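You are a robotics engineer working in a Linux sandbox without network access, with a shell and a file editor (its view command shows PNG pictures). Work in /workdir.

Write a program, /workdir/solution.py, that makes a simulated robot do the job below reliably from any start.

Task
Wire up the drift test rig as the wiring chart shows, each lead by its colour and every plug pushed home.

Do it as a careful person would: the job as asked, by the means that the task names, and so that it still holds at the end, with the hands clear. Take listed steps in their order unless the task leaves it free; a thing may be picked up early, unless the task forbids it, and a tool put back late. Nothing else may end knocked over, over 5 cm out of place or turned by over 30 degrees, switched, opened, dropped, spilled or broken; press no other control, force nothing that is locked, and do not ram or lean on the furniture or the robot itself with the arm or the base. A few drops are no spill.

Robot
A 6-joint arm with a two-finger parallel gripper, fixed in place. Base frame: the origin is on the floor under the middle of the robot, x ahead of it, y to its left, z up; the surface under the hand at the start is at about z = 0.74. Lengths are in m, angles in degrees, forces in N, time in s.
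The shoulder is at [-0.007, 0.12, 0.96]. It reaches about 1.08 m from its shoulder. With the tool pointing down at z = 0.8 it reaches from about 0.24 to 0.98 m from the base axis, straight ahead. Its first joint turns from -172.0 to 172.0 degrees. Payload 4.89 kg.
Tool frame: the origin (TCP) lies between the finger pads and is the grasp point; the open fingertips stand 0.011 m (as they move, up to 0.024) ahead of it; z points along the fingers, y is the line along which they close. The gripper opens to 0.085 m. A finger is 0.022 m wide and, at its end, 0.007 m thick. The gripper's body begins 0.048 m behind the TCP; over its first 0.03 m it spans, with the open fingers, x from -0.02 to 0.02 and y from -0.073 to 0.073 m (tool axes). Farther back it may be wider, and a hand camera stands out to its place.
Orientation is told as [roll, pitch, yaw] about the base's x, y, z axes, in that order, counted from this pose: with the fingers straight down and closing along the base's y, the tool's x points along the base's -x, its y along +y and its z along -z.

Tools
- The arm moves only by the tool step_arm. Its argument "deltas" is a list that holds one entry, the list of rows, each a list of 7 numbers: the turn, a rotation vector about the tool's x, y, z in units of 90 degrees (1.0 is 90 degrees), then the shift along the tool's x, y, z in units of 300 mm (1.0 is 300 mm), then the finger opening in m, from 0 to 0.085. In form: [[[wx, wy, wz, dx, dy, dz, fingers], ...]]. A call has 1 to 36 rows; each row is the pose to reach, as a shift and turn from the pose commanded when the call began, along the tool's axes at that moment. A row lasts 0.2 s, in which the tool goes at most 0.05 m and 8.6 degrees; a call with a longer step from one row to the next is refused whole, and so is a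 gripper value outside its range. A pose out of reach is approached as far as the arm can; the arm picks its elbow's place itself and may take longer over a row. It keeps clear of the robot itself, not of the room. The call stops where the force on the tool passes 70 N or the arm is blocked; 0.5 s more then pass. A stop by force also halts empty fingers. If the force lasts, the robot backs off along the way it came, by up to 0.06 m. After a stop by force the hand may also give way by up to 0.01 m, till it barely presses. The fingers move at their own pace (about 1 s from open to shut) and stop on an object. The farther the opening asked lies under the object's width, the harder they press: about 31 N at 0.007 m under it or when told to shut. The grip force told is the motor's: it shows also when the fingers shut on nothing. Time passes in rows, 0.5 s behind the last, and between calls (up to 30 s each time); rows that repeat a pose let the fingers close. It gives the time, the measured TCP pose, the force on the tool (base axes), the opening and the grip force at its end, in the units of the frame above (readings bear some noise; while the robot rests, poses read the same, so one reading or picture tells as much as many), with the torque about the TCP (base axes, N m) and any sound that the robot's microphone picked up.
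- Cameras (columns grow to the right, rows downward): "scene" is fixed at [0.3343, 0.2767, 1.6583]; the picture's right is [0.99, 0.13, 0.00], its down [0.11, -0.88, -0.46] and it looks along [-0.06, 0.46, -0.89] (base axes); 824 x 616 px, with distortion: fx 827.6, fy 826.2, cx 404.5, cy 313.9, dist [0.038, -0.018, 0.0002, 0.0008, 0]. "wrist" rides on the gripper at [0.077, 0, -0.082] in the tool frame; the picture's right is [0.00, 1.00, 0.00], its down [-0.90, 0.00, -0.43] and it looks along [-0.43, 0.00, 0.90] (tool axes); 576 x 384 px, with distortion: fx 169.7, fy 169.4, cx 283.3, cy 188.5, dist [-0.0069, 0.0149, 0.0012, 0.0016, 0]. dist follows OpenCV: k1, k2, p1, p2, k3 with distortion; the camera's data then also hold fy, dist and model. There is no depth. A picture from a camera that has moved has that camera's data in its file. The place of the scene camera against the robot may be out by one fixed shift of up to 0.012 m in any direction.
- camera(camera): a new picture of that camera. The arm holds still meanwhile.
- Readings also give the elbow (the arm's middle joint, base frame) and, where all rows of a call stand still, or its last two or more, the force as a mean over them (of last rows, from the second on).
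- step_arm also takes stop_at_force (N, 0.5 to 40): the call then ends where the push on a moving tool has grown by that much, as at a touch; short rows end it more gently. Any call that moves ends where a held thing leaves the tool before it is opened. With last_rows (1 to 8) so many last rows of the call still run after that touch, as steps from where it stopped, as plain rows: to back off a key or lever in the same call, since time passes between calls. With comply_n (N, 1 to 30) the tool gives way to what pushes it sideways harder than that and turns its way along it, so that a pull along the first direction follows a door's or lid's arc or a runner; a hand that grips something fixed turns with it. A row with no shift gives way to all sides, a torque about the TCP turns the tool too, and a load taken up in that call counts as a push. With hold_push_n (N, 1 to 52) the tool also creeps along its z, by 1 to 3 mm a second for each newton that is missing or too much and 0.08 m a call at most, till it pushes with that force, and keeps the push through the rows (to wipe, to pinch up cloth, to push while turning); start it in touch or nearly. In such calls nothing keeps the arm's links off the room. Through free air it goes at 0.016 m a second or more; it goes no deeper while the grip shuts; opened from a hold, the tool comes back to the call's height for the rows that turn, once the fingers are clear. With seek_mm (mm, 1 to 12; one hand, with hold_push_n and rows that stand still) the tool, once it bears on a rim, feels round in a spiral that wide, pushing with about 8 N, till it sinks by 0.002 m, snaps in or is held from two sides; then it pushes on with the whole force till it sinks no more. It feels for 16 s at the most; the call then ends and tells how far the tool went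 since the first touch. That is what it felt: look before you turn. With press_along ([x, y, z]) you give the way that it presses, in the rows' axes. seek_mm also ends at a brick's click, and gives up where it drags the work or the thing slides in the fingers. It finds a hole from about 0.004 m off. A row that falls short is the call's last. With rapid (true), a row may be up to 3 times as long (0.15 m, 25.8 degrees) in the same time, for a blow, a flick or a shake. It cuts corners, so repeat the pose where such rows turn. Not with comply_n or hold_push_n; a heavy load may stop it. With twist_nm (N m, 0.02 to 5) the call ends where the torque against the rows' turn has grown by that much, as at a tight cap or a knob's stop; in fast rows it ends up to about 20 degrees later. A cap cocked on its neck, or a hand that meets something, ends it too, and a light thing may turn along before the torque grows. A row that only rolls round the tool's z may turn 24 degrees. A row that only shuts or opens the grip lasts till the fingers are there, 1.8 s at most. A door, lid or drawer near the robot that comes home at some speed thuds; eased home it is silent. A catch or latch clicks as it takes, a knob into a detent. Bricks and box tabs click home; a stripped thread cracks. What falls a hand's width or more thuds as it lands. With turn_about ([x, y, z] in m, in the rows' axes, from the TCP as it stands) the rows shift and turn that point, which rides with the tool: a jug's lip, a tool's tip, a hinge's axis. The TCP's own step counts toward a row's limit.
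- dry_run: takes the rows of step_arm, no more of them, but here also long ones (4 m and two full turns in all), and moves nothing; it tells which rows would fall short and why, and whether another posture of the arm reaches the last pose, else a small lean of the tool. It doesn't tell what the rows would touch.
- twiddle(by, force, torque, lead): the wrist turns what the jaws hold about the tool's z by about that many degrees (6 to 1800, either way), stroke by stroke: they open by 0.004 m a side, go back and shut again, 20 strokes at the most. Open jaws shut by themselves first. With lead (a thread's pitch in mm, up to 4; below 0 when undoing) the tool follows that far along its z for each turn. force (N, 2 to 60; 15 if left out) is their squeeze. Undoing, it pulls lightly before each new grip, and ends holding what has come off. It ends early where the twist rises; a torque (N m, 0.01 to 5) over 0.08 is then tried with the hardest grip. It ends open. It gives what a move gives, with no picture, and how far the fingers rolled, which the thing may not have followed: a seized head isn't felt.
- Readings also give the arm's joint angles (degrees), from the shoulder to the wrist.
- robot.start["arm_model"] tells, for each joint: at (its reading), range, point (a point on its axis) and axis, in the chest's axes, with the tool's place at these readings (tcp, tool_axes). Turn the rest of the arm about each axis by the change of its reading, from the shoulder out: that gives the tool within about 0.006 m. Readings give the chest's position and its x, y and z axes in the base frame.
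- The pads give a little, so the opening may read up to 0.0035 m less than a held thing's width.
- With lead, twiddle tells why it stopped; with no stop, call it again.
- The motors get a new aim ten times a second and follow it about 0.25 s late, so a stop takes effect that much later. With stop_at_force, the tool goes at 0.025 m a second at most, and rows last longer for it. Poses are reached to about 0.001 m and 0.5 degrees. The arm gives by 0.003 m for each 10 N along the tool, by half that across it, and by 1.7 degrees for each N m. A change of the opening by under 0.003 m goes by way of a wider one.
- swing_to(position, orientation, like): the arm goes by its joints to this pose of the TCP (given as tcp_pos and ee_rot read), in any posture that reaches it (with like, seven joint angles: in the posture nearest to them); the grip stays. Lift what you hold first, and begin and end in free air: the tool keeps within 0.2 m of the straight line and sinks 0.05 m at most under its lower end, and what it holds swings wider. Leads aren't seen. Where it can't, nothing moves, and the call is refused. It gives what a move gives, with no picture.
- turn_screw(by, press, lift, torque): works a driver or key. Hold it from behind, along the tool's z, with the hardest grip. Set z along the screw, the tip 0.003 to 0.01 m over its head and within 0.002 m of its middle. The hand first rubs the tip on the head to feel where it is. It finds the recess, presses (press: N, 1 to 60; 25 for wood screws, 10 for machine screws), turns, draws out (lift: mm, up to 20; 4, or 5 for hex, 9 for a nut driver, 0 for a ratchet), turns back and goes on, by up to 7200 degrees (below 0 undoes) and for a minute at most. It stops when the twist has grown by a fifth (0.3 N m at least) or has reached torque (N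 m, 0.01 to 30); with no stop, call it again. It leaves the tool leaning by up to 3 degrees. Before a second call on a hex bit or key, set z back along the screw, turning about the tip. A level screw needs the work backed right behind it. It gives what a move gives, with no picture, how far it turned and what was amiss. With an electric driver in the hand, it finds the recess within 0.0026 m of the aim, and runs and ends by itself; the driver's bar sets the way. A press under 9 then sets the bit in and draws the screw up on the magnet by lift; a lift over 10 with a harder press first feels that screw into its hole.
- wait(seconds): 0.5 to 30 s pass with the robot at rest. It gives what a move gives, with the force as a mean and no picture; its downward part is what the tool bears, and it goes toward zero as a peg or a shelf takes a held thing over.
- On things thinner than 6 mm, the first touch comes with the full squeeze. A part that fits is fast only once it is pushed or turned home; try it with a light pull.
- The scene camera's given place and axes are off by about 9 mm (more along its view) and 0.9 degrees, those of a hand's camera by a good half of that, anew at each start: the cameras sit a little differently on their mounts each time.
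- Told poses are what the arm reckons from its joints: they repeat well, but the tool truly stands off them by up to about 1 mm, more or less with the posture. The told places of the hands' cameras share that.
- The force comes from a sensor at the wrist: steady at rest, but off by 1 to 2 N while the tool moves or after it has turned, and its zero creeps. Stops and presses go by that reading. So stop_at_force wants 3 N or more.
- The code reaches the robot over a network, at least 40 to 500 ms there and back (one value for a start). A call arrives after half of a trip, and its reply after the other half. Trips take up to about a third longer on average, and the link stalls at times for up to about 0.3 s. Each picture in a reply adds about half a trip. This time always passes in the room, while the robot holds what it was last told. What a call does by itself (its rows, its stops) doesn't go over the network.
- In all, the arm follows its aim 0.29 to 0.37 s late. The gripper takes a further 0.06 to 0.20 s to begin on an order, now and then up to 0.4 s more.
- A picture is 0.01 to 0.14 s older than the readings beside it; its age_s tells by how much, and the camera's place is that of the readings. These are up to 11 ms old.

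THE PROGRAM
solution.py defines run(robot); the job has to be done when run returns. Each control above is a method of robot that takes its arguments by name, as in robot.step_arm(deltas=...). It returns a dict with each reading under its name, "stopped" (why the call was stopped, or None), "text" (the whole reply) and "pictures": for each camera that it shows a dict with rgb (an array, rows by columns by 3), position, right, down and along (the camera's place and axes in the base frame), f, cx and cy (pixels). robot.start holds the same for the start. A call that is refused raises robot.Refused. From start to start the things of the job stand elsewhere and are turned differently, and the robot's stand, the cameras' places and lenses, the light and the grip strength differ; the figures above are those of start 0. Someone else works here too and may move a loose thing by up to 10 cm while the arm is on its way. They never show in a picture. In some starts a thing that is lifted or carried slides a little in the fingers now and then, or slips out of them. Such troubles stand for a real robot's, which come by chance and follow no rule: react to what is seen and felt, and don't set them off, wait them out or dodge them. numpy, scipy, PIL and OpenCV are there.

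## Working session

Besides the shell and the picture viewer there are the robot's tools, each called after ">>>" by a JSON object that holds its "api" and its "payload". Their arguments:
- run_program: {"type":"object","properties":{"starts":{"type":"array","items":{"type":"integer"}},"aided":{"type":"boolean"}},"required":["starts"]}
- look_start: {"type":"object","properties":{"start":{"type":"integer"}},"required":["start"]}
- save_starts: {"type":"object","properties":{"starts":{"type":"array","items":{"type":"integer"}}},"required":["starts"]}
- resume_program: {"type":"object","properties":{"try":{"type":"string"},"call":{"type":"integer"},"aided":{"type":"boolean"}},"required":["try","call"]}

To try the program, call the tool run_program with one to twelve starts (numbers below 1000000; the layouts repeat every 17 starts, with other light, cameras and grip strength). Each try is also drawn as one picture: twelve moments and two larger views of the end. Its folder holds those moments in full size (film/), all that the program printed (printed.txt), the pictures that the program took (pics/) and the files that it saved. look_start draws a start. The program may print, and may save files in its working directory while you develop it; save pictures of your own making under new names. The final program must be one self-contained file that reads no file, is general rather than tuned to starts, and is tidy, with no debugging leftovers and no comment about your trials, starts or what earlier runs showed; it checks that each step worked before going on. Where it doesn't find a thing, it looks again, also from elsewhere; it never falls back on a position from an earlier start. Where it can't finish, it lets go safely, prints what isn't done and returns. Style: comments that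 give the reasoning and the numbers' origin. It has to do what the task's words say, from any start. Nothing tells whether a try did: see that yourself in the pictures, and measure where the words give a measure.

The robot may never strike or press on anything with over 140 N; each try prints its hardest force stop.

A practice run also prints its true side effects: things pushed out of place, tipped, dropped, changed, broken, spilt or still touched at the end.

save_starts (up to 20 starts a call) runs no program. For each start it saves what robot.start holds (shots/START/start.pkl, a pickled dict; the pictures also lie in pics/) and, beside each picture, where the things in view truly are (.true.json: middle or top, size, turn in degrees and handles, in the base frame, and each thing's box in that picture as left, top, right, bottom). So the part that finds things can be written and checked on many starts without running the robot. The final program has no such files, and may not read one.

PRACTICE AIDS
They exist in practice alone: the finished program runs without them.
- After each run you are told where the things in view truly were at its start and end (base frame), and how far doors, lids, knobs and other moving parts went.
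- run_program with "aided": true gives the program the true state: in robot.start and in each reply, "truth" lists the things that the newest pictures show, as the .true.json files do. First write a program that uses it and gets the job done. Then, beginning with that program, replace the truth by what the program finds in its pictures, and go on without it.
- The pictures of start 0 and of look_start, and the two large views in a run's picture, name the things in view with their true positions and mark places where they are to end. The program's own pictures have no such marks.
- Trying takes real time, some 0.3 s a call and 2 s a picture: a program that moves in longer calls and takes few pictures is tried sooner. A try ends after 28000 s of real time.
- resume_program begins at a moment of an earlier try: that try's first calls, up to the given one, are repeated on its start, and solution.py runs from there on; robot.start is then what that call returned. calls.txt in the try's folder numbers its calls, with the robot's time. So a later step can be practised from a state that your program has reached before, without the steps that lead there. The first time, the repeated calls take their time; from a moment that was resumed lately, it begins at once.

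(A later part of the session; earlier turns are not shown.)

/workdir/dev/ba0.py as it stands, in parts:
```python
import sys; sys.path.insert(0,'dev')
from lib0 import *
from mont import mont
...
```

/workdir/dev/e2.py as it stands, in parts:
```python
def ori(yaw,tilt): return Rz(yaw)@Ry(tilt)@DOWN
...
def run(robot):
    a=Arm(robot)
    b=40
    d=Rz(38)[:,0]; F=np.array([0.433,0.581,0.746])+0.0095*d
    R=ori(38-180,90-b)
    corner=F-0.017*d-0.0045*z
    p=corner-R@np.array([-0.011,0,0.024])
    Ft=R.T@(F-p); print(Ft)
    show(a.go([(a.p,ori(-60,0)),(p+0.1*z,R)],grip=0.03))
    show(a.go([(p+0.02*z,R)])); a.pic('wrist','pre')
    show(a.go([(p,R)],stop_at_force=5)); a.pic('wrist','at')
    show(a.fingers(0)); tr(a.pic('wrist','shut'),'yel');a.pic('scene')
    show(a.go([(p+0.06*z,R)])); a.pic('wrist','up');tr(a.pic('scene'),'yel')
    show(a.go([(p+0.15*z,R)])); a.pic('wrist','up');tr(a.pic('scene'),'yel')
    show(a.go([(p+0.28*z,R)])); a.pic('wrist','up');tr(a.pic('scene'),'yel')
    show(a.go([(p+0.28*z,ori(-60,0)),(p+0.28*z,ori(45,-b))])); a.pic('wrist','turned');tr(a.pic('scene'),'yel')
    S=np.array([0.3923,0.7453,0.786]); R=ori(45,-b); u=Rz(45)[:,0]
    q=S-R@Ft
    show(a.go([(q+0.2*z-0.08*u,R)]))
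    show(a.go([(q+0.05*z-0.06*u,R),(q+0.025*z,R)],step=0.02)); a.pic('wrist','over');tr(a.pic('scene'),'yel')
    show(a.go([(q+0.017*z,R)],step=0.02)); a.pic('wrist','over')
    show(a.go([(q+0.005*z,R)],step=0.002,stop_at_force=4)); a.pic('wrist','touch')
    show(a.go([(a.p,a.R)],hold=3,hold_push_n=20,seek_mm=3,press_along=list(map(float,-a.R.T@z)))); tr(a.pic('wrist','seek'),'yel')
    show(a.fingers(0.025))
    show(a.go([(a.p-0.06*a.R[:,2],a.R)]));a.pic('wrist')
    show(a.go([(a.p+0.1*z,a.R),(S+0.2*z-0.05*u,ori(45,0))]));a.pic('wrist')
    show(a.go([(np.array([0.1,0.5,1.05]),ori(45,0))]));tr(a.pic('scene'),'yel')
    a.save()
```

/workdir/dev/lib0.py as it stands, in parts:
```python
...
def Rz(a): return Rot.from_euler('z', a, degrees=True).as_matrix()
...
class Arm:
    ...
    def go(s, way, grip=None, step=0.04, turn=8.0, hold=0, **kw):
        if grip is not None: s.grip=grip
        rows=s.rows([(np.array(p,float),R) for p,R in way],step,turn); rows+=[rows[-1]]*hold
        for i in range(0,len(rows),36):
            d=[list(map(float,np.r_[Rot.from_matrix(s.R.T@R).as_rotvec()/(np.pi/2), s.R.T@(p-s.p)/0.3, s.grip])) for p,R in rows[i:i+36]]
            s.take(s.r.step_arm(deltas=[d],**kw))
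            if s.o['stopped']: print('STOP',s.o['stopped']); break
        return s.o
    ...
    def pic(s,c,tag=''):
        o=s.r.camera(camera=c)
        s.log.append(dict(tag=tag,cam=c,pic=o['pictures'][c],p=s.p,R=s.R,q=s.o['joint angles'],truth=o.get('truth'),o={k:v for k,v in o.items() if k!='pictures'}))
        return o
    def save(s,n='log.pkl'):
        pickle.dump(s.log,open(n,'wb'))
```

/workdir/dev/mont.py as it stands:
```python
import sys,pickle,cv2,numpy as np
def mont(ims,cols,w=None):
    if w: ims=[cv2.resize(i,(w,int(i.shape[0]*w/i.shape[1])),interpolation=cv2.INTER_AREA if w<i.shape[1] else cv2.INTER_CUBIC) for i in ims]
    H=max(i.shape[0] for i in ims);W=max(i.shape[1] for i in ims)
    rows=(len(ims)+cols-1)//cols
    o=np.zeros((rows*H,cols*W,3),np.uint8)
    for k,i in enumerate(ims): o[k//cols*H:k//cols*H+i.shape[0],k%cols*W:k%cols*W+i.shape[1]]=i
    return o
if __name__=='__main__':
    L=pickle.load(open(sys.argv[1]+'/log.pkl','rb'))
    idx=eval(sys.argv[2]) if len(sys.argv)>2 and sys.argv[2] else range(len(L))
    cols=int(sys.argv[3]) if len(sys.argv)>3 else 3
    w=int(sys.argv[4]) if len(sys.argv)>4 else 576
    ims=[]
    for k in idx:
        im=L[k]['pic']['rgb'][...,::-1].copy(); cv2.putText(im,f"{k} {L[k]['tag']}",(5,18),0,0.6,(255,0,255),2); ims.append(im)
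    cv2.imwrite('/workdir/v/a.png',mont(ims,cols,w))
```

>>> {"api": "run_program", "payload": {"starts": [0], "aided": true}}

```text
start 0: the program ran to its end; ended at 53 s after 37 calls; force stops 0; side effects: none; picture: runs/003_start0/film.png
truly, at the start (base frame, m): red lead middle [0.238, 0.657, 0.744]; red plug middle [0.282, 0.717, 0.747], turned -56.0 degrees; red plug middle [0.314, 0.672, 0.746], turned -61.0 degrees; yellow lead middle [0.391, 0.519, 0.743]; yellow plug middle [0.433, 0.581, 0.746], turned -52.0 degrees; yellow plug middle [0.461, 0.545, 0.746], turned -52.0 degrees; blue lead middle [0.217, 0.703, 0.745]; blue plug middle [0.227, 0.779, 0.746], turned -24.0 degrees; blue plug middle [0.267, 0.756, 0.746], turned -24.0 degrees; black lead middle [0.288, 0.577, 0.743]; black plug middle [0.333, 0.634, 0.746], turned -57.0 degrees; black plug middle [0.358, 0.596, 0.746], turned -57.0 degrees; blue mailer left front ear middle [0.541, 0.337, 0.741], turned to -0.0 degrees (shut 90.0, open 0.0); blue mailer left inner wall middle [0.535, 0.463, 0.741], turned to -0.0 degrees (shut 90.0, open 0.0); blue mailer left wall top middle [0.562, 0.436, 0.741], turned to -0.0 degrees (shut 90.0, open 0.0); blue mailer left outer wall middle [0.59, 0.409, 0.741], turned to -0.0 degrees (shut 90.0, open 0.0)
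truly, at the end (base frame, m): red lead middle [0.238, 0.657, 0.744]; red plug middle [0.282, 0.717, 0.747], turned -56.0 degrees; red plug middle [0.314, 0.672, 0.746], turned -61.0 degrees; yellow lead middle [0.391, 0.519, 0.743]; yellow plug middle [0.433, 0.581, 0.746], turned -52.0 degrees; yellow plug middle [0.461, 0.545, 0.746], turned -52.0 degrees; blue lead middle [0.217, 0.703, 0.745]; blue plug middle [0.227, 0.779, 0.746], turned -24.0 degrees; blue plug middle [0.267, 0.756, 0.746], turned -24.0 degrees; black lead middle [0.288, 0.577, 0.743]; black plug middle [0.333, 0.634, 0.746], turned -57.0 degrees; black plug middle [0.358, 0.596, 0.746], turned -57.0 degrees; door lever middle [-0.13, 0.75, 1.021], turned to -0.0 degrees (shut 0.0, open 40.0); door middle [-0.334, 0.546, 0.999], turned to 0.0 degrees (shut 0.0, open 100.0)
truly, parts that move: blue mailer left front ear turns from 90 (shut) to 0 (open) degrees: -0 at the start, -0 to -0 on the way, -0 at the end; blue mailer left inner wall turns from 90 (shut) to 0 (open) degrees: -0 at the start, -0 to -0 on the way, -0 at the end; blue mailer left wall top turns from 90 (shut) to 0 (open) degrees: -0 at the start, -0 to -0 on the way, -0 at the end; blue mailer left outer wall turns from 90 (shut) to 0 (open) degrees: -0 at the start, -0 to -0 on the way, -0 at the end; blue mailer left back ear turns from 90 (shut) to 0 (open) degrees: 0 at the start, 0 to 0 on the way, 0 at the end; door lever turns from 0 (shut) to 40 (open) degrees: -0 at the start, -0 to -0 on the way, -0 at the end; door turns from 0 (shut) to 100 (open) degrees: 0 at the start, 0 to 0 on the way, 0 at the end
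0.4, -0.2, -0.5] [0.06, 0.02, 0.01] 0.0 23.3 [45.1, 31.6, 0.0, 121.7, 200.1, 91.3, 175.6] None {'out of reach, approached as far as the arm can': 'row 1 (row 1: joint 6 at its end (1 is at the shoulder); short by 0.024 m and 2.0 degrees)'}
    [([0.391, 0.519, 0.743], None, None, 0.746), ([0.433, 0.581, 0.746], -52.0, 90, None), ([0.461, 0.545, 0.746], -52.0, 90, None)]
 18.4 [0.4184, 0.5698, 1.0455] [-0.4, -39.9, 45.5] [5.3, -2.0, 1.0] [0.13, 0.73, 0.54] 0.0 23.3 [46.8, 13.0, 0.0, 108.8, 161.7, 91.2, 1.0] None {}
    [([0.391, 0.519, 0.743], None, None, 0.746), ([0.433, 0.581, 0.746], -52.0, 90, None), ([0.461, 0.545, 0.746], -52.0, 90, None)]
 20.2 [0.322, 0.6752, 1.0144] [0.1, -40.1, 45.0] [5.6, -3.2, 1.2] [0.25, 0.79, 0.62] 0.0 23.2 [61.7, 22.7, 0.0, 100.6, 162.2, 100.5, 12.9] None {}
 23.4 [0.3786, 0.731, 0.8393] [0.1, -40.0, 44.9] [5.2, -1.7, 1.7] [0.03, 0.73, 0.5] 0.0 22.3 [59.6, 45.8, 0.0, 92.9, 177.7, 99.3, 11.4] None {}
    [([0.391, 0.519, 0.743], None, None, 0.746), ([0.433, 0.581, 0.746], -52.0, 90, None), ([0.461, 0.545, 0.746], -52.0, 90, None)]
 24.6 [0.3783, 0.7323, 0.831] [0.1, -40.0, 44.9] [5.1, -2.6, 1.4] [0.17, 0.71, 0.54] 0.0 23.1 [59.7, 46.7, 0.0, 92.7, 178.6, 99.4, 11.4] None {}
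 26.7 [0.3791, 0.7313, 0.8195] [0.1, -40.0, 44.9] [0.4, 0.4, 0.1] [-0.05, 0.05, 0.01] 0.0 22.7 [59.6, 47.9, 0.0, 92.8, 179.8, 99.3, 11.3] None {}
 44.8 [0.378, 0.7349, 0.8116] [0.1, -40.2, 45.1] [-4.4, -2.4, 7.9] [-0.08, -0.04, -0.05] 0.0 23.2 [59.8, 49.1, 0.0, 92.1, 180.6, 99.3, 11.3] None {'mean force': [-0.32, 0.3, 7.71], 'the tool went since the first touch': [-0.0009, 0.0037, 0.0]}
    [([0.391, 0.519, 0.743], None, None, 0.746), ([0.433, 0.581, 0.746], -52.0, 90, None), ([0.461, 0.545, 0.746], -52.0, 90, None)]
 46.7 [0.378, 0.7349, 0.8117] [0.2, -40.3, 45.1] [0.1, 0.0, 0.4] [-0.03, 0.03, 0.0] 0.0249 0.1 [59.8, 49.1, 0.0, 92.2, 180.7, 99.3, 11.3] None {'mean force': [-0.13, 0.31, 0.24]}
 47.9 [0.3517, 0.7079, 0.8522] [-0.3, -40.1, 44.9] [0.0, 0.5, -0.5] [-0.02, -0.02, -0.02] 0.0249 0.0 [60.8, 41.8, 0.0, 98.6, 179.3, 100.5, 12.3] None {}
 50.5 [0.3573, 0.7094, 0.986] [0.0, 0.0, 45.2] [0.7, 1.3, -0.6] [-0.25, 0.13, 0.08] 0.0249 0.2 [57.2, 39.5, 0.0, 59.3, 98.8, 90.0, 12.1] None {}
 53.2 [0.1, 0.4999, 1.0515] [0.0, -0.1, 45.2] [1.5, 1.9, -1.0] [-0.34, 0.25, 0.07] 0.0249 0.0 [69.9, 0.3, 0.0, 103.3, 103.7, 90.0, 24.8] None {}
    [([0.391, 0.519, 0.743], None, None, 0.746), ([0.433, 0.581, 0.746], -52.0, 90, None), ([0.461, 0.545, 0.746], -52.0, 90, None)]
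```

```bash
cd /workdir; sed -i 's/R=ori(38-180,90-b)/R=ori(38+180,90-b)/; s/(a.p,ori(-60,0)),(p+0.1\*z,R)/(p+0.2*z,ori(110,0)),(p+0.1*z,R)/; s/(p+0.28\*z,ori(-60,0))/(p+0.28*z,ori(130,0))/' dev/e2.py; cat >> dev/lib0.py <<'EOF'
_f=None
def print(*a):
    global _f
    import builtins
    if _f is None: _f=open('out.txt','w')
    builtins.print(*a,file=_f,flush=True)
EOF
sed -i 's/^from lib0 import \*/from lib0 import *; del print/' dev/ba0.py; cat dev/lib0.py dev/e2.py > solution.py
```

```text
(no output)
```

>>> {"api": "run_program", "payload": {"starts": [0], "aided": true}}

```text
start 0: the program ran to its end; ended at 49 s after 37 calls; force stops 0; side effects: none; picture: runs/004_start0/film.png
truly, at the start (base frame, m): red lead middle [0.238, 0.657, 0.744]; red plug middle [0.282, 0.717, 0.747], turned -56.0 degrees; red plug middle [0.314, 0.672, 0.746], turned -61.0 degrees; yellow lead middle [0.391, 0.519, 0.743]; yellow plug middle [0.433, 0.581, 0.746], turned -52.0 degrees; yellow plug middle [0.461, 0.545, 0.746], turned -52.0 degrees; blue lead middle [0.217, 0.703, 0.745]; blue plug middle [0.227, 0.779, 0.746], turned -24.0 degrees; blue plug middle [0.267, 0.756, 0.746], turned -24.0 degrees; black lead middle [0.288, 0.577, 0.743]; black plug middle [0.333, 0.634, 0.746], turned -57.0 degrees; black plug middle [0.358, 0.596, 0.746], turned -57.0 degrees; blue mailer left front ear middle [0.541, 0.337, 0.741], turned to -0.0 degrees (shut 90.0, open 0.0); blue mailer left inner wall middle [0.535, 0.463, 0.741], turned to -0.0 degrees (shut 90.0, open 0.0); blue mailer left wall top middle [0.562, 0.436, 0.741], turned to -0.0 degrees (shut 90.0, open 0.0); blue mailer left outer wall middle [0.59, 0.409, 0.741], turned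 to -0.0 degrees (shut 90.0, open 0.0)
truly, at the end (base frame, m): red lead middle [0.238, 0.657, 0.744]; red plug middle [0.282, 0.717, 0.747], turned -56.0 degrees; red plug middle [0.314, 0.672, 0.746], turned -61.0 degrees; yellow lead middle [0.364, 0.772, 0.843]; yellow plug middle [0.393, 0.745, 0.796], turned 136.0 degrees; yellow plug middle [0.341, 0.753, 0.762], turned 135.0 degrees; blue lead middle [0.217, 0.703, 0.745]; blue plug middle [0.227, 0.779, 0.746], turned -24.0 degrees; blue plug middle [0.267, 0.756, 0.746], turned -24.0 degrees; black lead middle [0.288, 0.577, 0.743]; black plug middle [0.333, 0.634, 0.746], turned -57.0 degrees; black plug middle [0.358, 0.596, 0.746], turned -57.0 degrees; door lever middle [-0.13, 0.75, 1.021], turned to -0.0 degrees (shut 0.0, open 40.0); door middle [-0.334, 0.546, 0.999], turned to 0.0 degrees (shut 0.0, open 100.0)
truly, parts that move: blue mailer left front ear turns from 90 (shut) to 0 (open) degrees: -0 at the start, -0 to -0 on the way, -0 at the end; blue mailer left inner wall turns from 90 (shut) to 0 (open) degrees: -0 at the start, -0 to -0 on the way, -0 at the end; blue mailer left wall top turns from 90 (shut) to 0 (open) degrees: -0 at the start, -0 to -0 on the way, -0 at the end; blue mailer left outer wall turns from 90 (shut) to 0 (open) degrees: -0 at the start, -0 to -0 on the way, -0 at the end; blue mailer left back ear turns from 90 (shut) to 0 (open) degrees: 0 at the start, 0 to 0 on the way, 0 at the end; blue mailer left lid wing turns from 90 (shut) to 0 (open) degrees: 0 at the start, 0 to 0 on the way, 0 at the end; door lever turns from 0 (shut) to 40 (open) degrees: -0 at the start, -0 to -0 on the way, -0 at the end; door turns from 0 (shut) to 100 (open) degrees: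 0 at the start, 0 to 0 on the way, 0 at the end
```

```bash
cd /workdir; cat runs/004_start0/out.txt; python3 dev/mont.py runs/004_start0 "[0,2,4,5,6,7,8,9,10,11,12,13,14,16,17,18]" 4 480
```

```text
[0.0034 0.     0.0341]
 6.7 [0.4177, 0.5689, 0.8657] [0.2, 50.1, -141.8] [4.6, -1.6, 0.7] [0.01, 0.57, 0.54] 0.0305 0.1 [49.6, 36.7, 0.0, 118.5, 204.7, 98.9, -172.6] None {}
 8.1 [0.418, 0.5702, 0.7848] [0.2, 50.1, -141.9] [5.1, -1.3, 0.5] [0.01, 0.59, 0.53] 0.0305 0.0 [49.6, 48.3, 0.0, 116.6, 214.4, 99.0, -172.5] None {}
 9.7 [0.4183, 0.5691, 0.7657] [-0.2, 49.6, -142.2] [0.1, -0.7, -0.1] [0.07, 0.02, 0.08] 0.0305 0.0 [49.5, 50.8, 0.0, 116.0, 215.9, 98.6, -172.4] None {}
 11.4 [0.4182, 0.569, 0.7656] [-0.2, 49.6, -142.2] [-0.7, -0.3, -0.2] [0.05, -0.08, 0.0] 0.012 31.1 [49.5, 50.8, 0.0, 116.0, 215.9, 98.6, -172.4] None {'mean force': [-0.35, -0.47, 0.03]}
    [([0.391, 0.519, 0.743], None, None, 0.746), ([0.433, 0.58, 0.746], -52.0, 90, None), ([0.461, 0.545, 0.746], -52.0, 90, None)]
 12.8 [0.4183, 0.5692, 0.8255] [-0.5, 50.3, -142.4] [-0.1, -0.5, -0.6] [0.07, -0.04, 0.04] 0.012 30.8 [49.4, 42.5, 0.0, 118.0, 210.3, 98.6, -172.4] None {}
    [([0.394, 0.52, 0.781], None, None, 0.806), ([0.433, 0.581, 0.806], -52.0, 91, None), ([0.464, 0.544, 0.75], -58.0, 74, None)]
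 14.5 [0.4181, 0.5694, 0.9156] [0.2, 50.1, -141.9] [0.2, 0.2, 0.3] [-0.03, 0.05, -0.03] 0.012 30.7 [49.6, 30.0, 0.0, 118.2, 197.6, 98.9, -172.6] None {}
    [([0.381, 0.525, 0.847], None, None, 0.896), ([0.433, 0.581, 0.896], -52.0, 91, None), ([0.427, 0.527, 0.759], -121.0, 37, None)]
 16.3 [0.418, 0.57, 1.0449] [0.2, 50.0, -141.9] [-0.8, 0.0, -0.6] [0.02, -0.11, -0.07] 0.012 30.4 [49.6, 15.5, 0.0, 113.2, 178.1, 99.0, -172.5] None {}
    [([0.377, 0.527, 0.97], None, None, 1.026), ([0.433, 0.582, 1.026], -52.0, 91, None), ([0.41, 0.516, 0.869], -142.0, 23, None)]
 22.3 [0.4185, 0.5696, 1.0455] [0.0, -39.8, 45.3] [-4.6, -1.0, -0.1] [0.2, -0.59, -0.35] 0.012 30.9 [46.6, 13.0, 0.0, 108.8, 161.5, 90.9, 1.0] None {}
    [([0.41, 0.623, 1.061], None, None, 1.099), ([0.432, 0.583, 1.027], 136.0, 1, None), ([0.403, 0.62, 0.969], 128.0, 11, None)]
 24.1 [0.3227, 0.6752, 1.0146] [0.0, -40.3, 45.2] [-4.7, -0.5, 0.6] [0.09, -0.55, -0.37] 0.012 30.4 [61.6, 22.7, 0.0, 100.7, 162.5, 100.6, 12.7] None {}
 27.3 [0.3772, 0.7311, 0.8386] [0.2, -39.8, 44.7] [-4.9, -0.2, 0.7] [0.04, -0.58, -0.41] 0.012 30.8 [59.7, 45.8, 0.0, 92.9, 177.6, 99.3, 11.7] None {}
    [([0.361, 0.774, 0.86], None, None, 0.897), ([0.391, 0.745, 0.82], 135.0, 1, None), ([0.342, 0.754, 0.775], 139.0, 20, None)]
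 28.6 [0.3796, 0.7314, 0.8313] [0.2, -39.8, 44.7] [-4.2, 0.0, 0.7] [0.03, -0.49, -0.36] 0.012 30.4 [59.6, 46.6, 0.0, 92.7, 178.2, 99.3, 11.5] None {}
STOP stopped in row 7: the force on the tool changed by as much as was asked; the commanded pose now lies on the row's line, as far along as the tool got
 31.1 [0.379, 0.7318, 0.8215] [-0.2, -40.2, 45.0] [0.9, 0.0, -2.8] [0.04, -0.03, 0.0] 0.012 30.7 [59.8, 47.8, 0.0, 92.6, 179.6, 99.7, 11.4] stopped in row 7: the force on the tool changed by as much as was asked; the commanded pose now lies on the row's line, as far along as the tool got {'stopped in row 7': "the force on the tool changed by as much as was asked; the commanded pose now lies on the row's line, as far along as the tool got"}
STOP stopped in row 4: it sank and bears again, or is held from two sides; the commanded pose is now the measured one
 41.0 [0.3782, 0.7297, 0.8134] [1.3, -43.6, 44.0] [-0.4, 0.2, 0.5] [-0.08, -0.08, -0.07] 0.012 31.3 [59.7, 49.4, 0.0, 94.3, 186.4, 99.5, 11.4] stopped in row 4: it sank and bears again, or is held from two sides; the commanded pose is now the measured one {'mean force': [-0.29, -0.84, 7.52], 'the tool went since the first touch': [-0.0006, -0.0022, -0.0061], 'heard': 'snap', 'stopped in row 4': 'it sank and bears again, or is held from two sides; the commanded pose is now the measured one'}
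    [([0.364, 0.77, 0.843], None, None, 0.881), ([0.393, 0.744, 0.796], 135.0, 3, None), ([0.341, 0.753, 0.762], 135.0, 22, None)]
 42.5 [0.3782, 0.7297, 0.8135] [1.3, -43.5, 44.0] [-0.6, 0.1, -0.4] [0.02, -0.09, -0.08] 0.0249 0.0 [59.6, 49.4, 0.0, 94.3, 186.4, 99.4, 11.4] None {'mean force': [-0.74, 0.14, -0.24]}
 43.7 [0.3496, 0.6997, 0.8562] [1.3, -43.6, 44.1] [0.6, 0.1, -0.2] [0.0, 0.04, 0.0] 0.0249 0.0 [60.6, 41.6, 0.0, 101.7, 185.9, 100.0, 12.1] None {}
 46.4 [0.3575, 0.7099, 0.9865] [0.1, -0.1, 44.9] [1.1, 0.7, -1.0] [-0.17, 0.19, 0.04] 0.0249 0.0 [57.2, 39.4, 0.0, 59.3, 98.9, 89.9, 12.3] None {}
 49.1 [0.1001, 0.5001, 1.0508] [0.1, 0.1, 44.9] [1.1, 1.1, -1.9] [-0.21, 0.18, 0.04] 0.0249 0.1 [69.9, 0.3, 0.0, 103.2, 103.6, 89.9, 25.0] None {}
    [([0.364, 0.772, 0.843], None, None, 0.88), ([0.393, 0.745, 0.796], 136.0, 1, None), ([0.341, 0.753, 0.762], 135.0, 22, None)]
```

View /workdir/v/a.png

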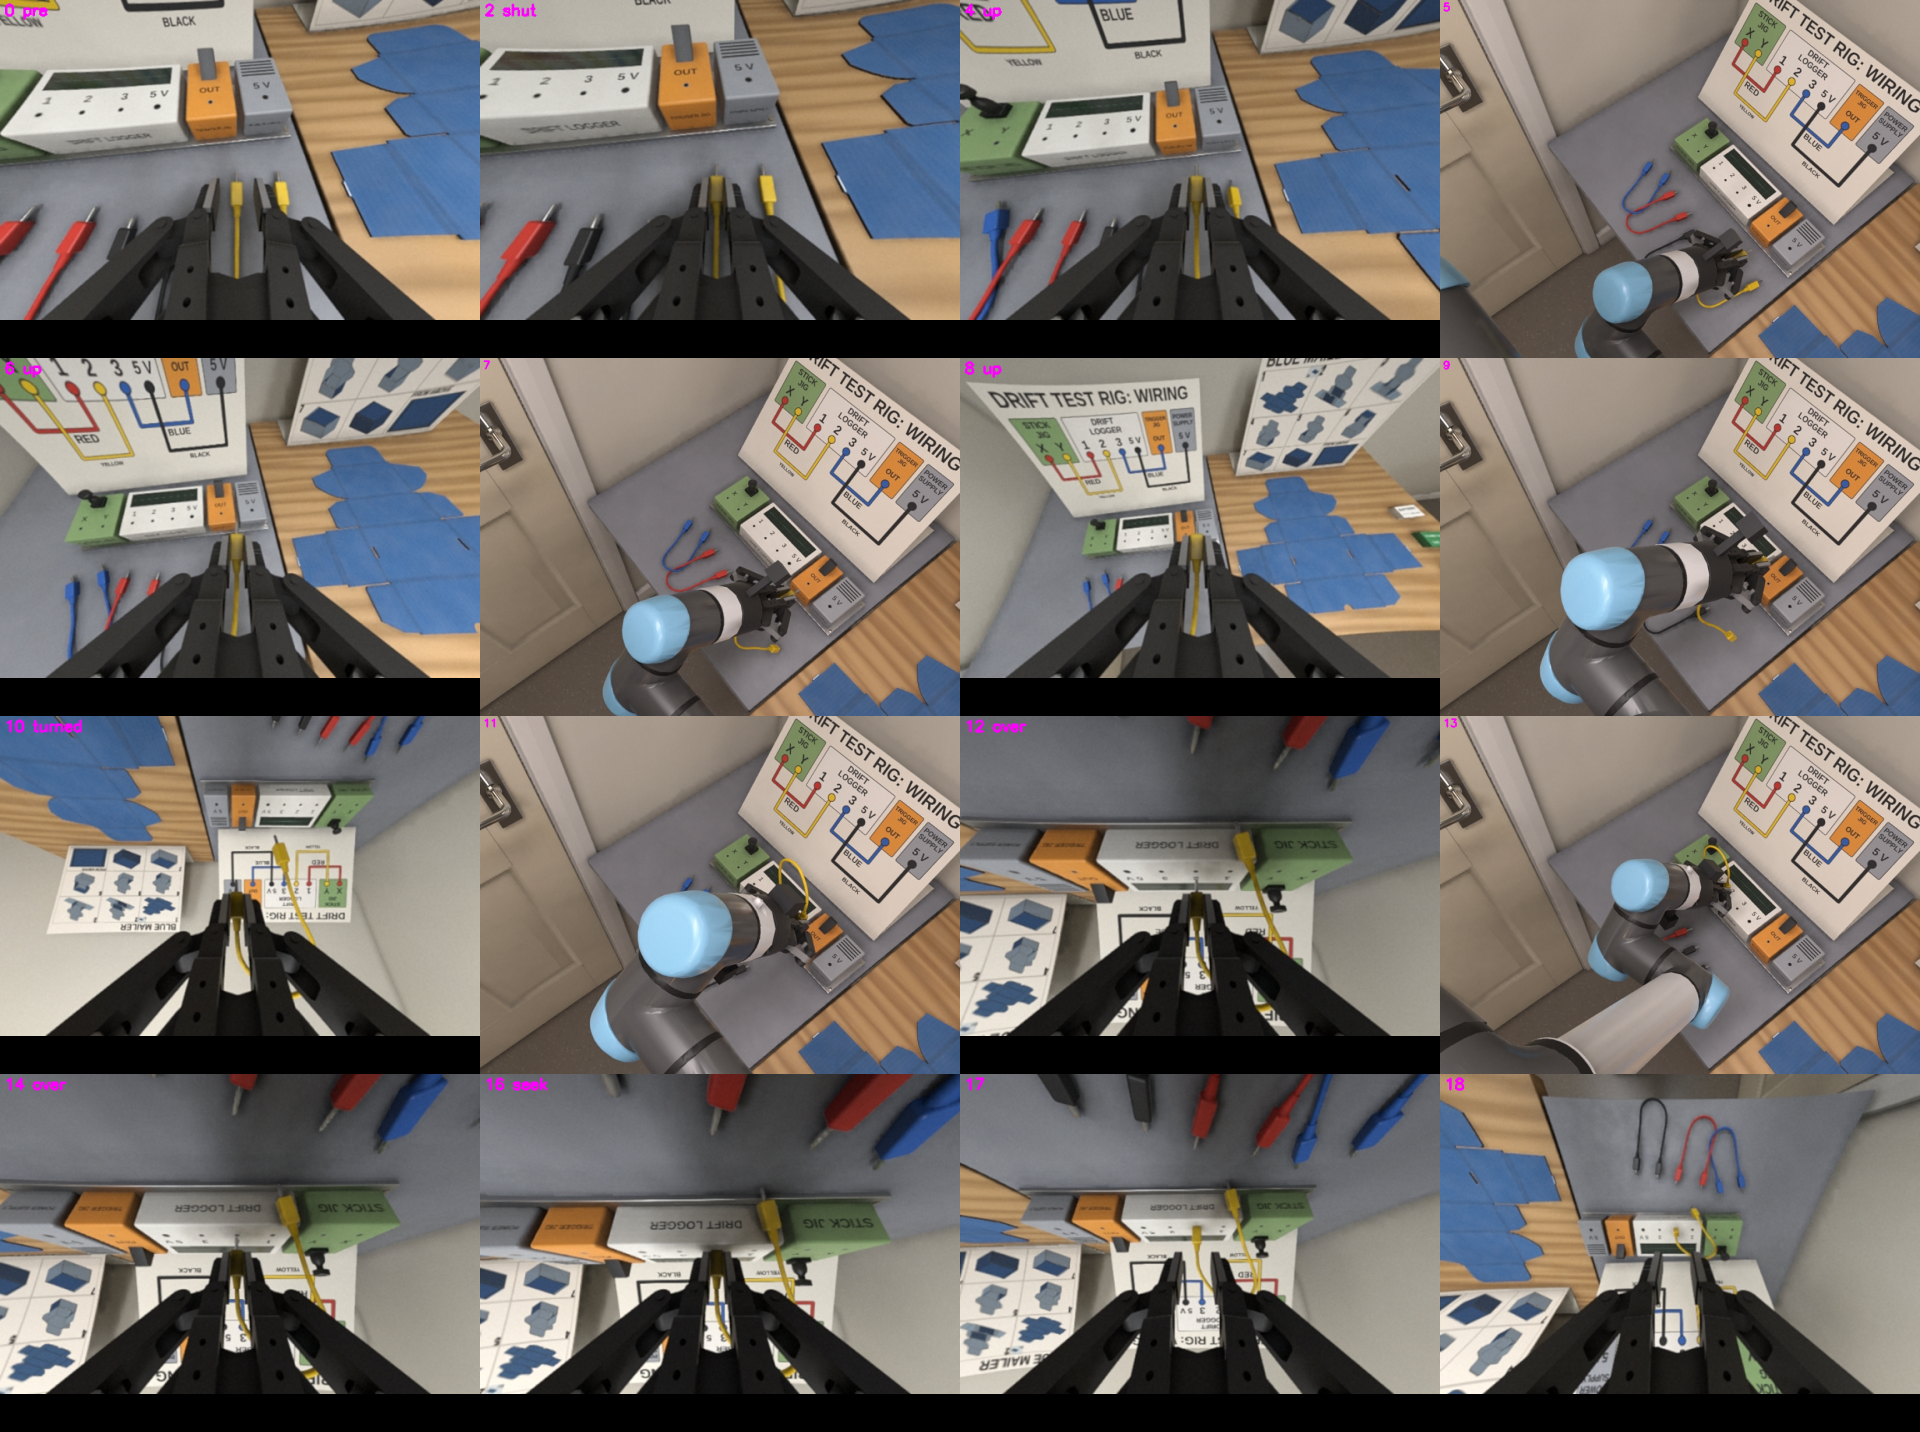

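```bash
cd /workdir; python3 -c "
import pickle,cv2,sys; sys.path.insert(0,'dev')
from mont import *
L=pickle.load(open('runs/004_start0/log.pkl','rb'))
g=lambda k,y,x,h,w: cv2.resize(L[k]['pic']['rgb'][y:y+h,x:x+w,::-1],(600,450),interpolation=cv2.INTER_CUBIC)
cv2.imwrite('v/a.png',mont([g(19,180,350,180,240),g(17,110,220,120,160),g(14,175,245,60,80),g(16,175,245,60,80),g(10,175,245,60,80),g(2,175,245,60,80)],3))
"
```

```text
(no output)
```

View /workdir/v/a.png

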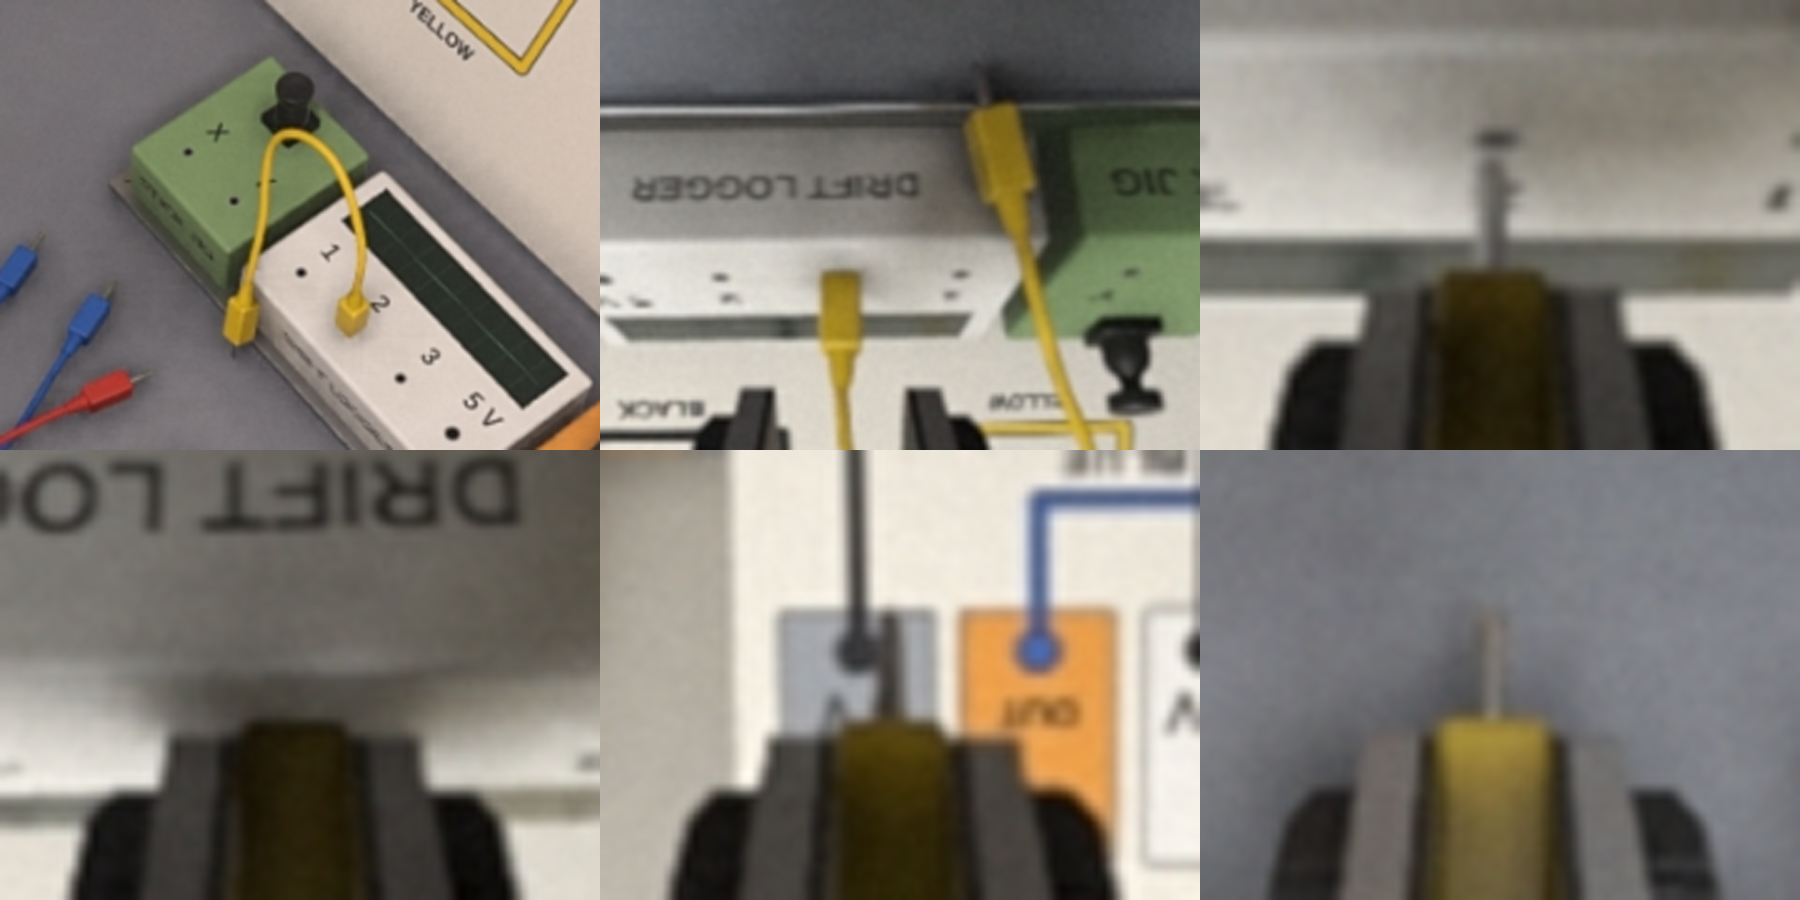

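```bash
cd /workdir; sed -n 22,32p runs/004_start0/calls.txt; head -4 dev/e2.py > dev/eh.py; cat > dev/e3.py <<'EOF'
def run(robot):
    a=Arm(robot)
    b=40; Ft=np.array([0.0034,0,0.0341])
    S=np.array([0.3923,0.7453,0.786]); R=ori(45,-b); u=Rz(45)[:,0]; v=-Rz(45)[:,1]; M=np.c_[u,v,z]
    dt=R.T@-z; tip=Ft+0.014*dt
    def sh(o,t=''):
        e=[x for x in o['truth'] if x['name']=='yellow plug']
        e=max(e,key=lambda x:x['centre'][2]) if e else None
        print(t,o['time_s'],np.round((a.p+a.R@tip-S)@M*1000,1),np.round(Rot.from_matrix(a.R@R.T).as_rotvec(degrees=True)@M,1),np.round(np.array(o.get('mean force',o['contact_force']))@M,1),o['gripper_width'],o.get('heard'),(o['stopped'] or '')[:50],(np.round((e['centre']-S)@M*1000,1),e['tilt']) if e else '')
    def at(du,dv,h,R_=R): return (S+(du*u+dv*v+h*z)/1000-R_@tip,R_)
    a.pic('wrist')
    for k in range(4): sh(a.go([at(0,0,3)],hold=2),'over')
    for h in [1,0,-1,-2,-4,-6,-8,-10,-11,-12,-13,-14,-15,-16,-17,-18,-16,-14,-13,-12,-11,-10,-9,-8,-6,-3,3]:
        cmd=getattr(a,'cmd',3); 
        sh(a.go([(a.p+(h-cmd)/1000*z,a.R)],hold=3),f'h {h}'); a.cmd=h
    for du,dv,t in [(1,0,0),(-1,0,0),(0,1,0),(0,-1,0),(2,0,0),(-2,0,0),(0,2,0),(0,-2,0),(3,0,0),(-3,0,0),(0,0,5),(0,0,-5),(0,0,10),(0,0,-10)]:
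        R2=ori(45,-b+t)
        for k in range(2): a.go([at(du,dv,3,R2)],hold=2)
        sh(a.o,f'--- {du} {dv} {t}')
        sh(a.go([(a.p-0.020*z,a.R)],step=0.002,stop_at_force=14))
        sh(a.go([(a.p+0.018*z,a.R)],step=0.003))
    a.pic('wrist')
    a.save()
EOF
cat dev/lib0.py dev/eh.py dev/e3.py > solution.py
```

```text
22 27.3 s step_arm
23 27.5 s camera
24 27.6 s camera
25 28.6 s step_arm
26 28.7 s camera
27 31.1 s step_arm
28 31.1 s camera
29 41.0 s step_arm
30 41.1 s camera
31 42.5 s step_arm
32 43.7 s step_arm
```

>>> {"api": "resume_program", "payload": {"try": "004_start0", "call": 25, "aided": true}}

```text
start 0: the program ran to its end; ended at 185 s after 89 calls; force stops 0; side effects: rig yellow a is still touched; picture: runs/005_start0/film.png
truly, at the start (base frame, m): red lead middle [0.238, 0.657, 0.744]; red plug middle [0.282, 0.717, 0.747], turned -56.0 degrees; red plug middle [0.314, 0.672, 0.746], turned -61.0 degrees; yellow lead middle [0.391, 0.519, 0.743]; yellow plug middle [0.433, 0.581, 0.746], turned -52.0 degrees; yellow plug middle [0.461, 0.545, 0.746], turned -52.0 degrees; blue lead middle [0.217, 0.703, 0.745]; blue plug middle [0.227, 0.779, 0.746], turned -24.0 degrees; blue plug middle [0.267, 0.756, 0.746], turned -24.0 degrees; black lead middle [0.288, 0.577, 0.743]; black plug middle [0.333, 0.634, 0.746], turned -57.0 degrees; black plug middle [0.358, 0.596, 0.746], turned -57.0 degrees; blue mailer left front ear middle [0.541, 0.337, 0.741], turned to -0.0 degrees (shut 90.0, open 0.0); blue mailer left inner wall middle [0.535, 0.463, 0.741], turned to -0.0 degrees (shut 90.0, open 0.0); blue mailer left wall top middle [0.562, 0.436, 0.741], turned to -0.0 degrees (shut 90.0, open 0.0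); blue mailer left outer wall middle [0.59, 0.409, 0.741], turned to -0.0 degrees (shut 90.0, open 0.0)
truly, at the end (base frame, m): red lead middle [0.238, 0.657, 0.744]; red plug middle [0.282, 0.717, 0.747], turned -56.0 degrees; red plug middle [0.314, 0.672, 0.746], turned -61.0 degrees; yellow lead middle [0.352, 0.768, 0.853]; yellow plug middle [0.389, 0.743, 0.819], turned 135.0 degrees; yellow plug middle [0.342, 0.755, 0.763], turned 135.0 degrees; blue plug middle [0.227, 0.779, 0.746], turned -24.0 degrees; blue plug middle [0.267, 0.756, 0.746], turned -24.0 degrees; black lead middle [0.288, 0.577, 0.743]; black plug middle [0.333, 0.634, 0.746], turned -57.0 degrees; black plug middle [0.358, 0.596, 0.746], turned -57.0 degrees; wiring chart middle [0.534, 0.906, 0.873], turned -43.0 degrees; blue mailer left inner wall middle [0.535, 0.463, 0.741], turned to -0.0 degrees (shut 90.0, open 0.0); blue mailer left wall top middle [0.562, 0.436, 0.741], turned to -0.0 degrees (shut 90.0, open 0.0); blue mailer left outer wall middle [0.59, 0.409, 0.741], turned to -0.0 degrees (shut 90.0, open 0.0); blue mailer left back ear middle [0.662, 0.458, 0.741], turned to 0.0 degrees (shut 90.0, open 0.0)
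truly, parts that move: blue mailer left front ear turns from 90 (shut) to 0 (open) degrees: -0 at the start, -0 to -0 on the way, -0 at the end; blue mailer left inner wall turns from 90 (shut) to 0 (open) degrees: -0 at the start, -0 to -0 on the way, -0 at the end; blue mailer left wall top turns from 90 (shut) to 0 (open) degrees: -0 at the start, -0 to -0 on the way, -0 at the end; blue mailer left outer wall turns from 90 (shut) to 0 (open) degrees: -0 at the start, -0 to -0 on the way, -0 at the end; blue mailer left back ear turns from 90 (shut) to 0 (open) degrees: 0 at the start, 0 to 0 on the way, 0 at the end; blue mailer left lid wing turns from 90 (shut) to 0 (open) degrees: 0 at the start, 0 to 0 on the way, 0 at the end
```

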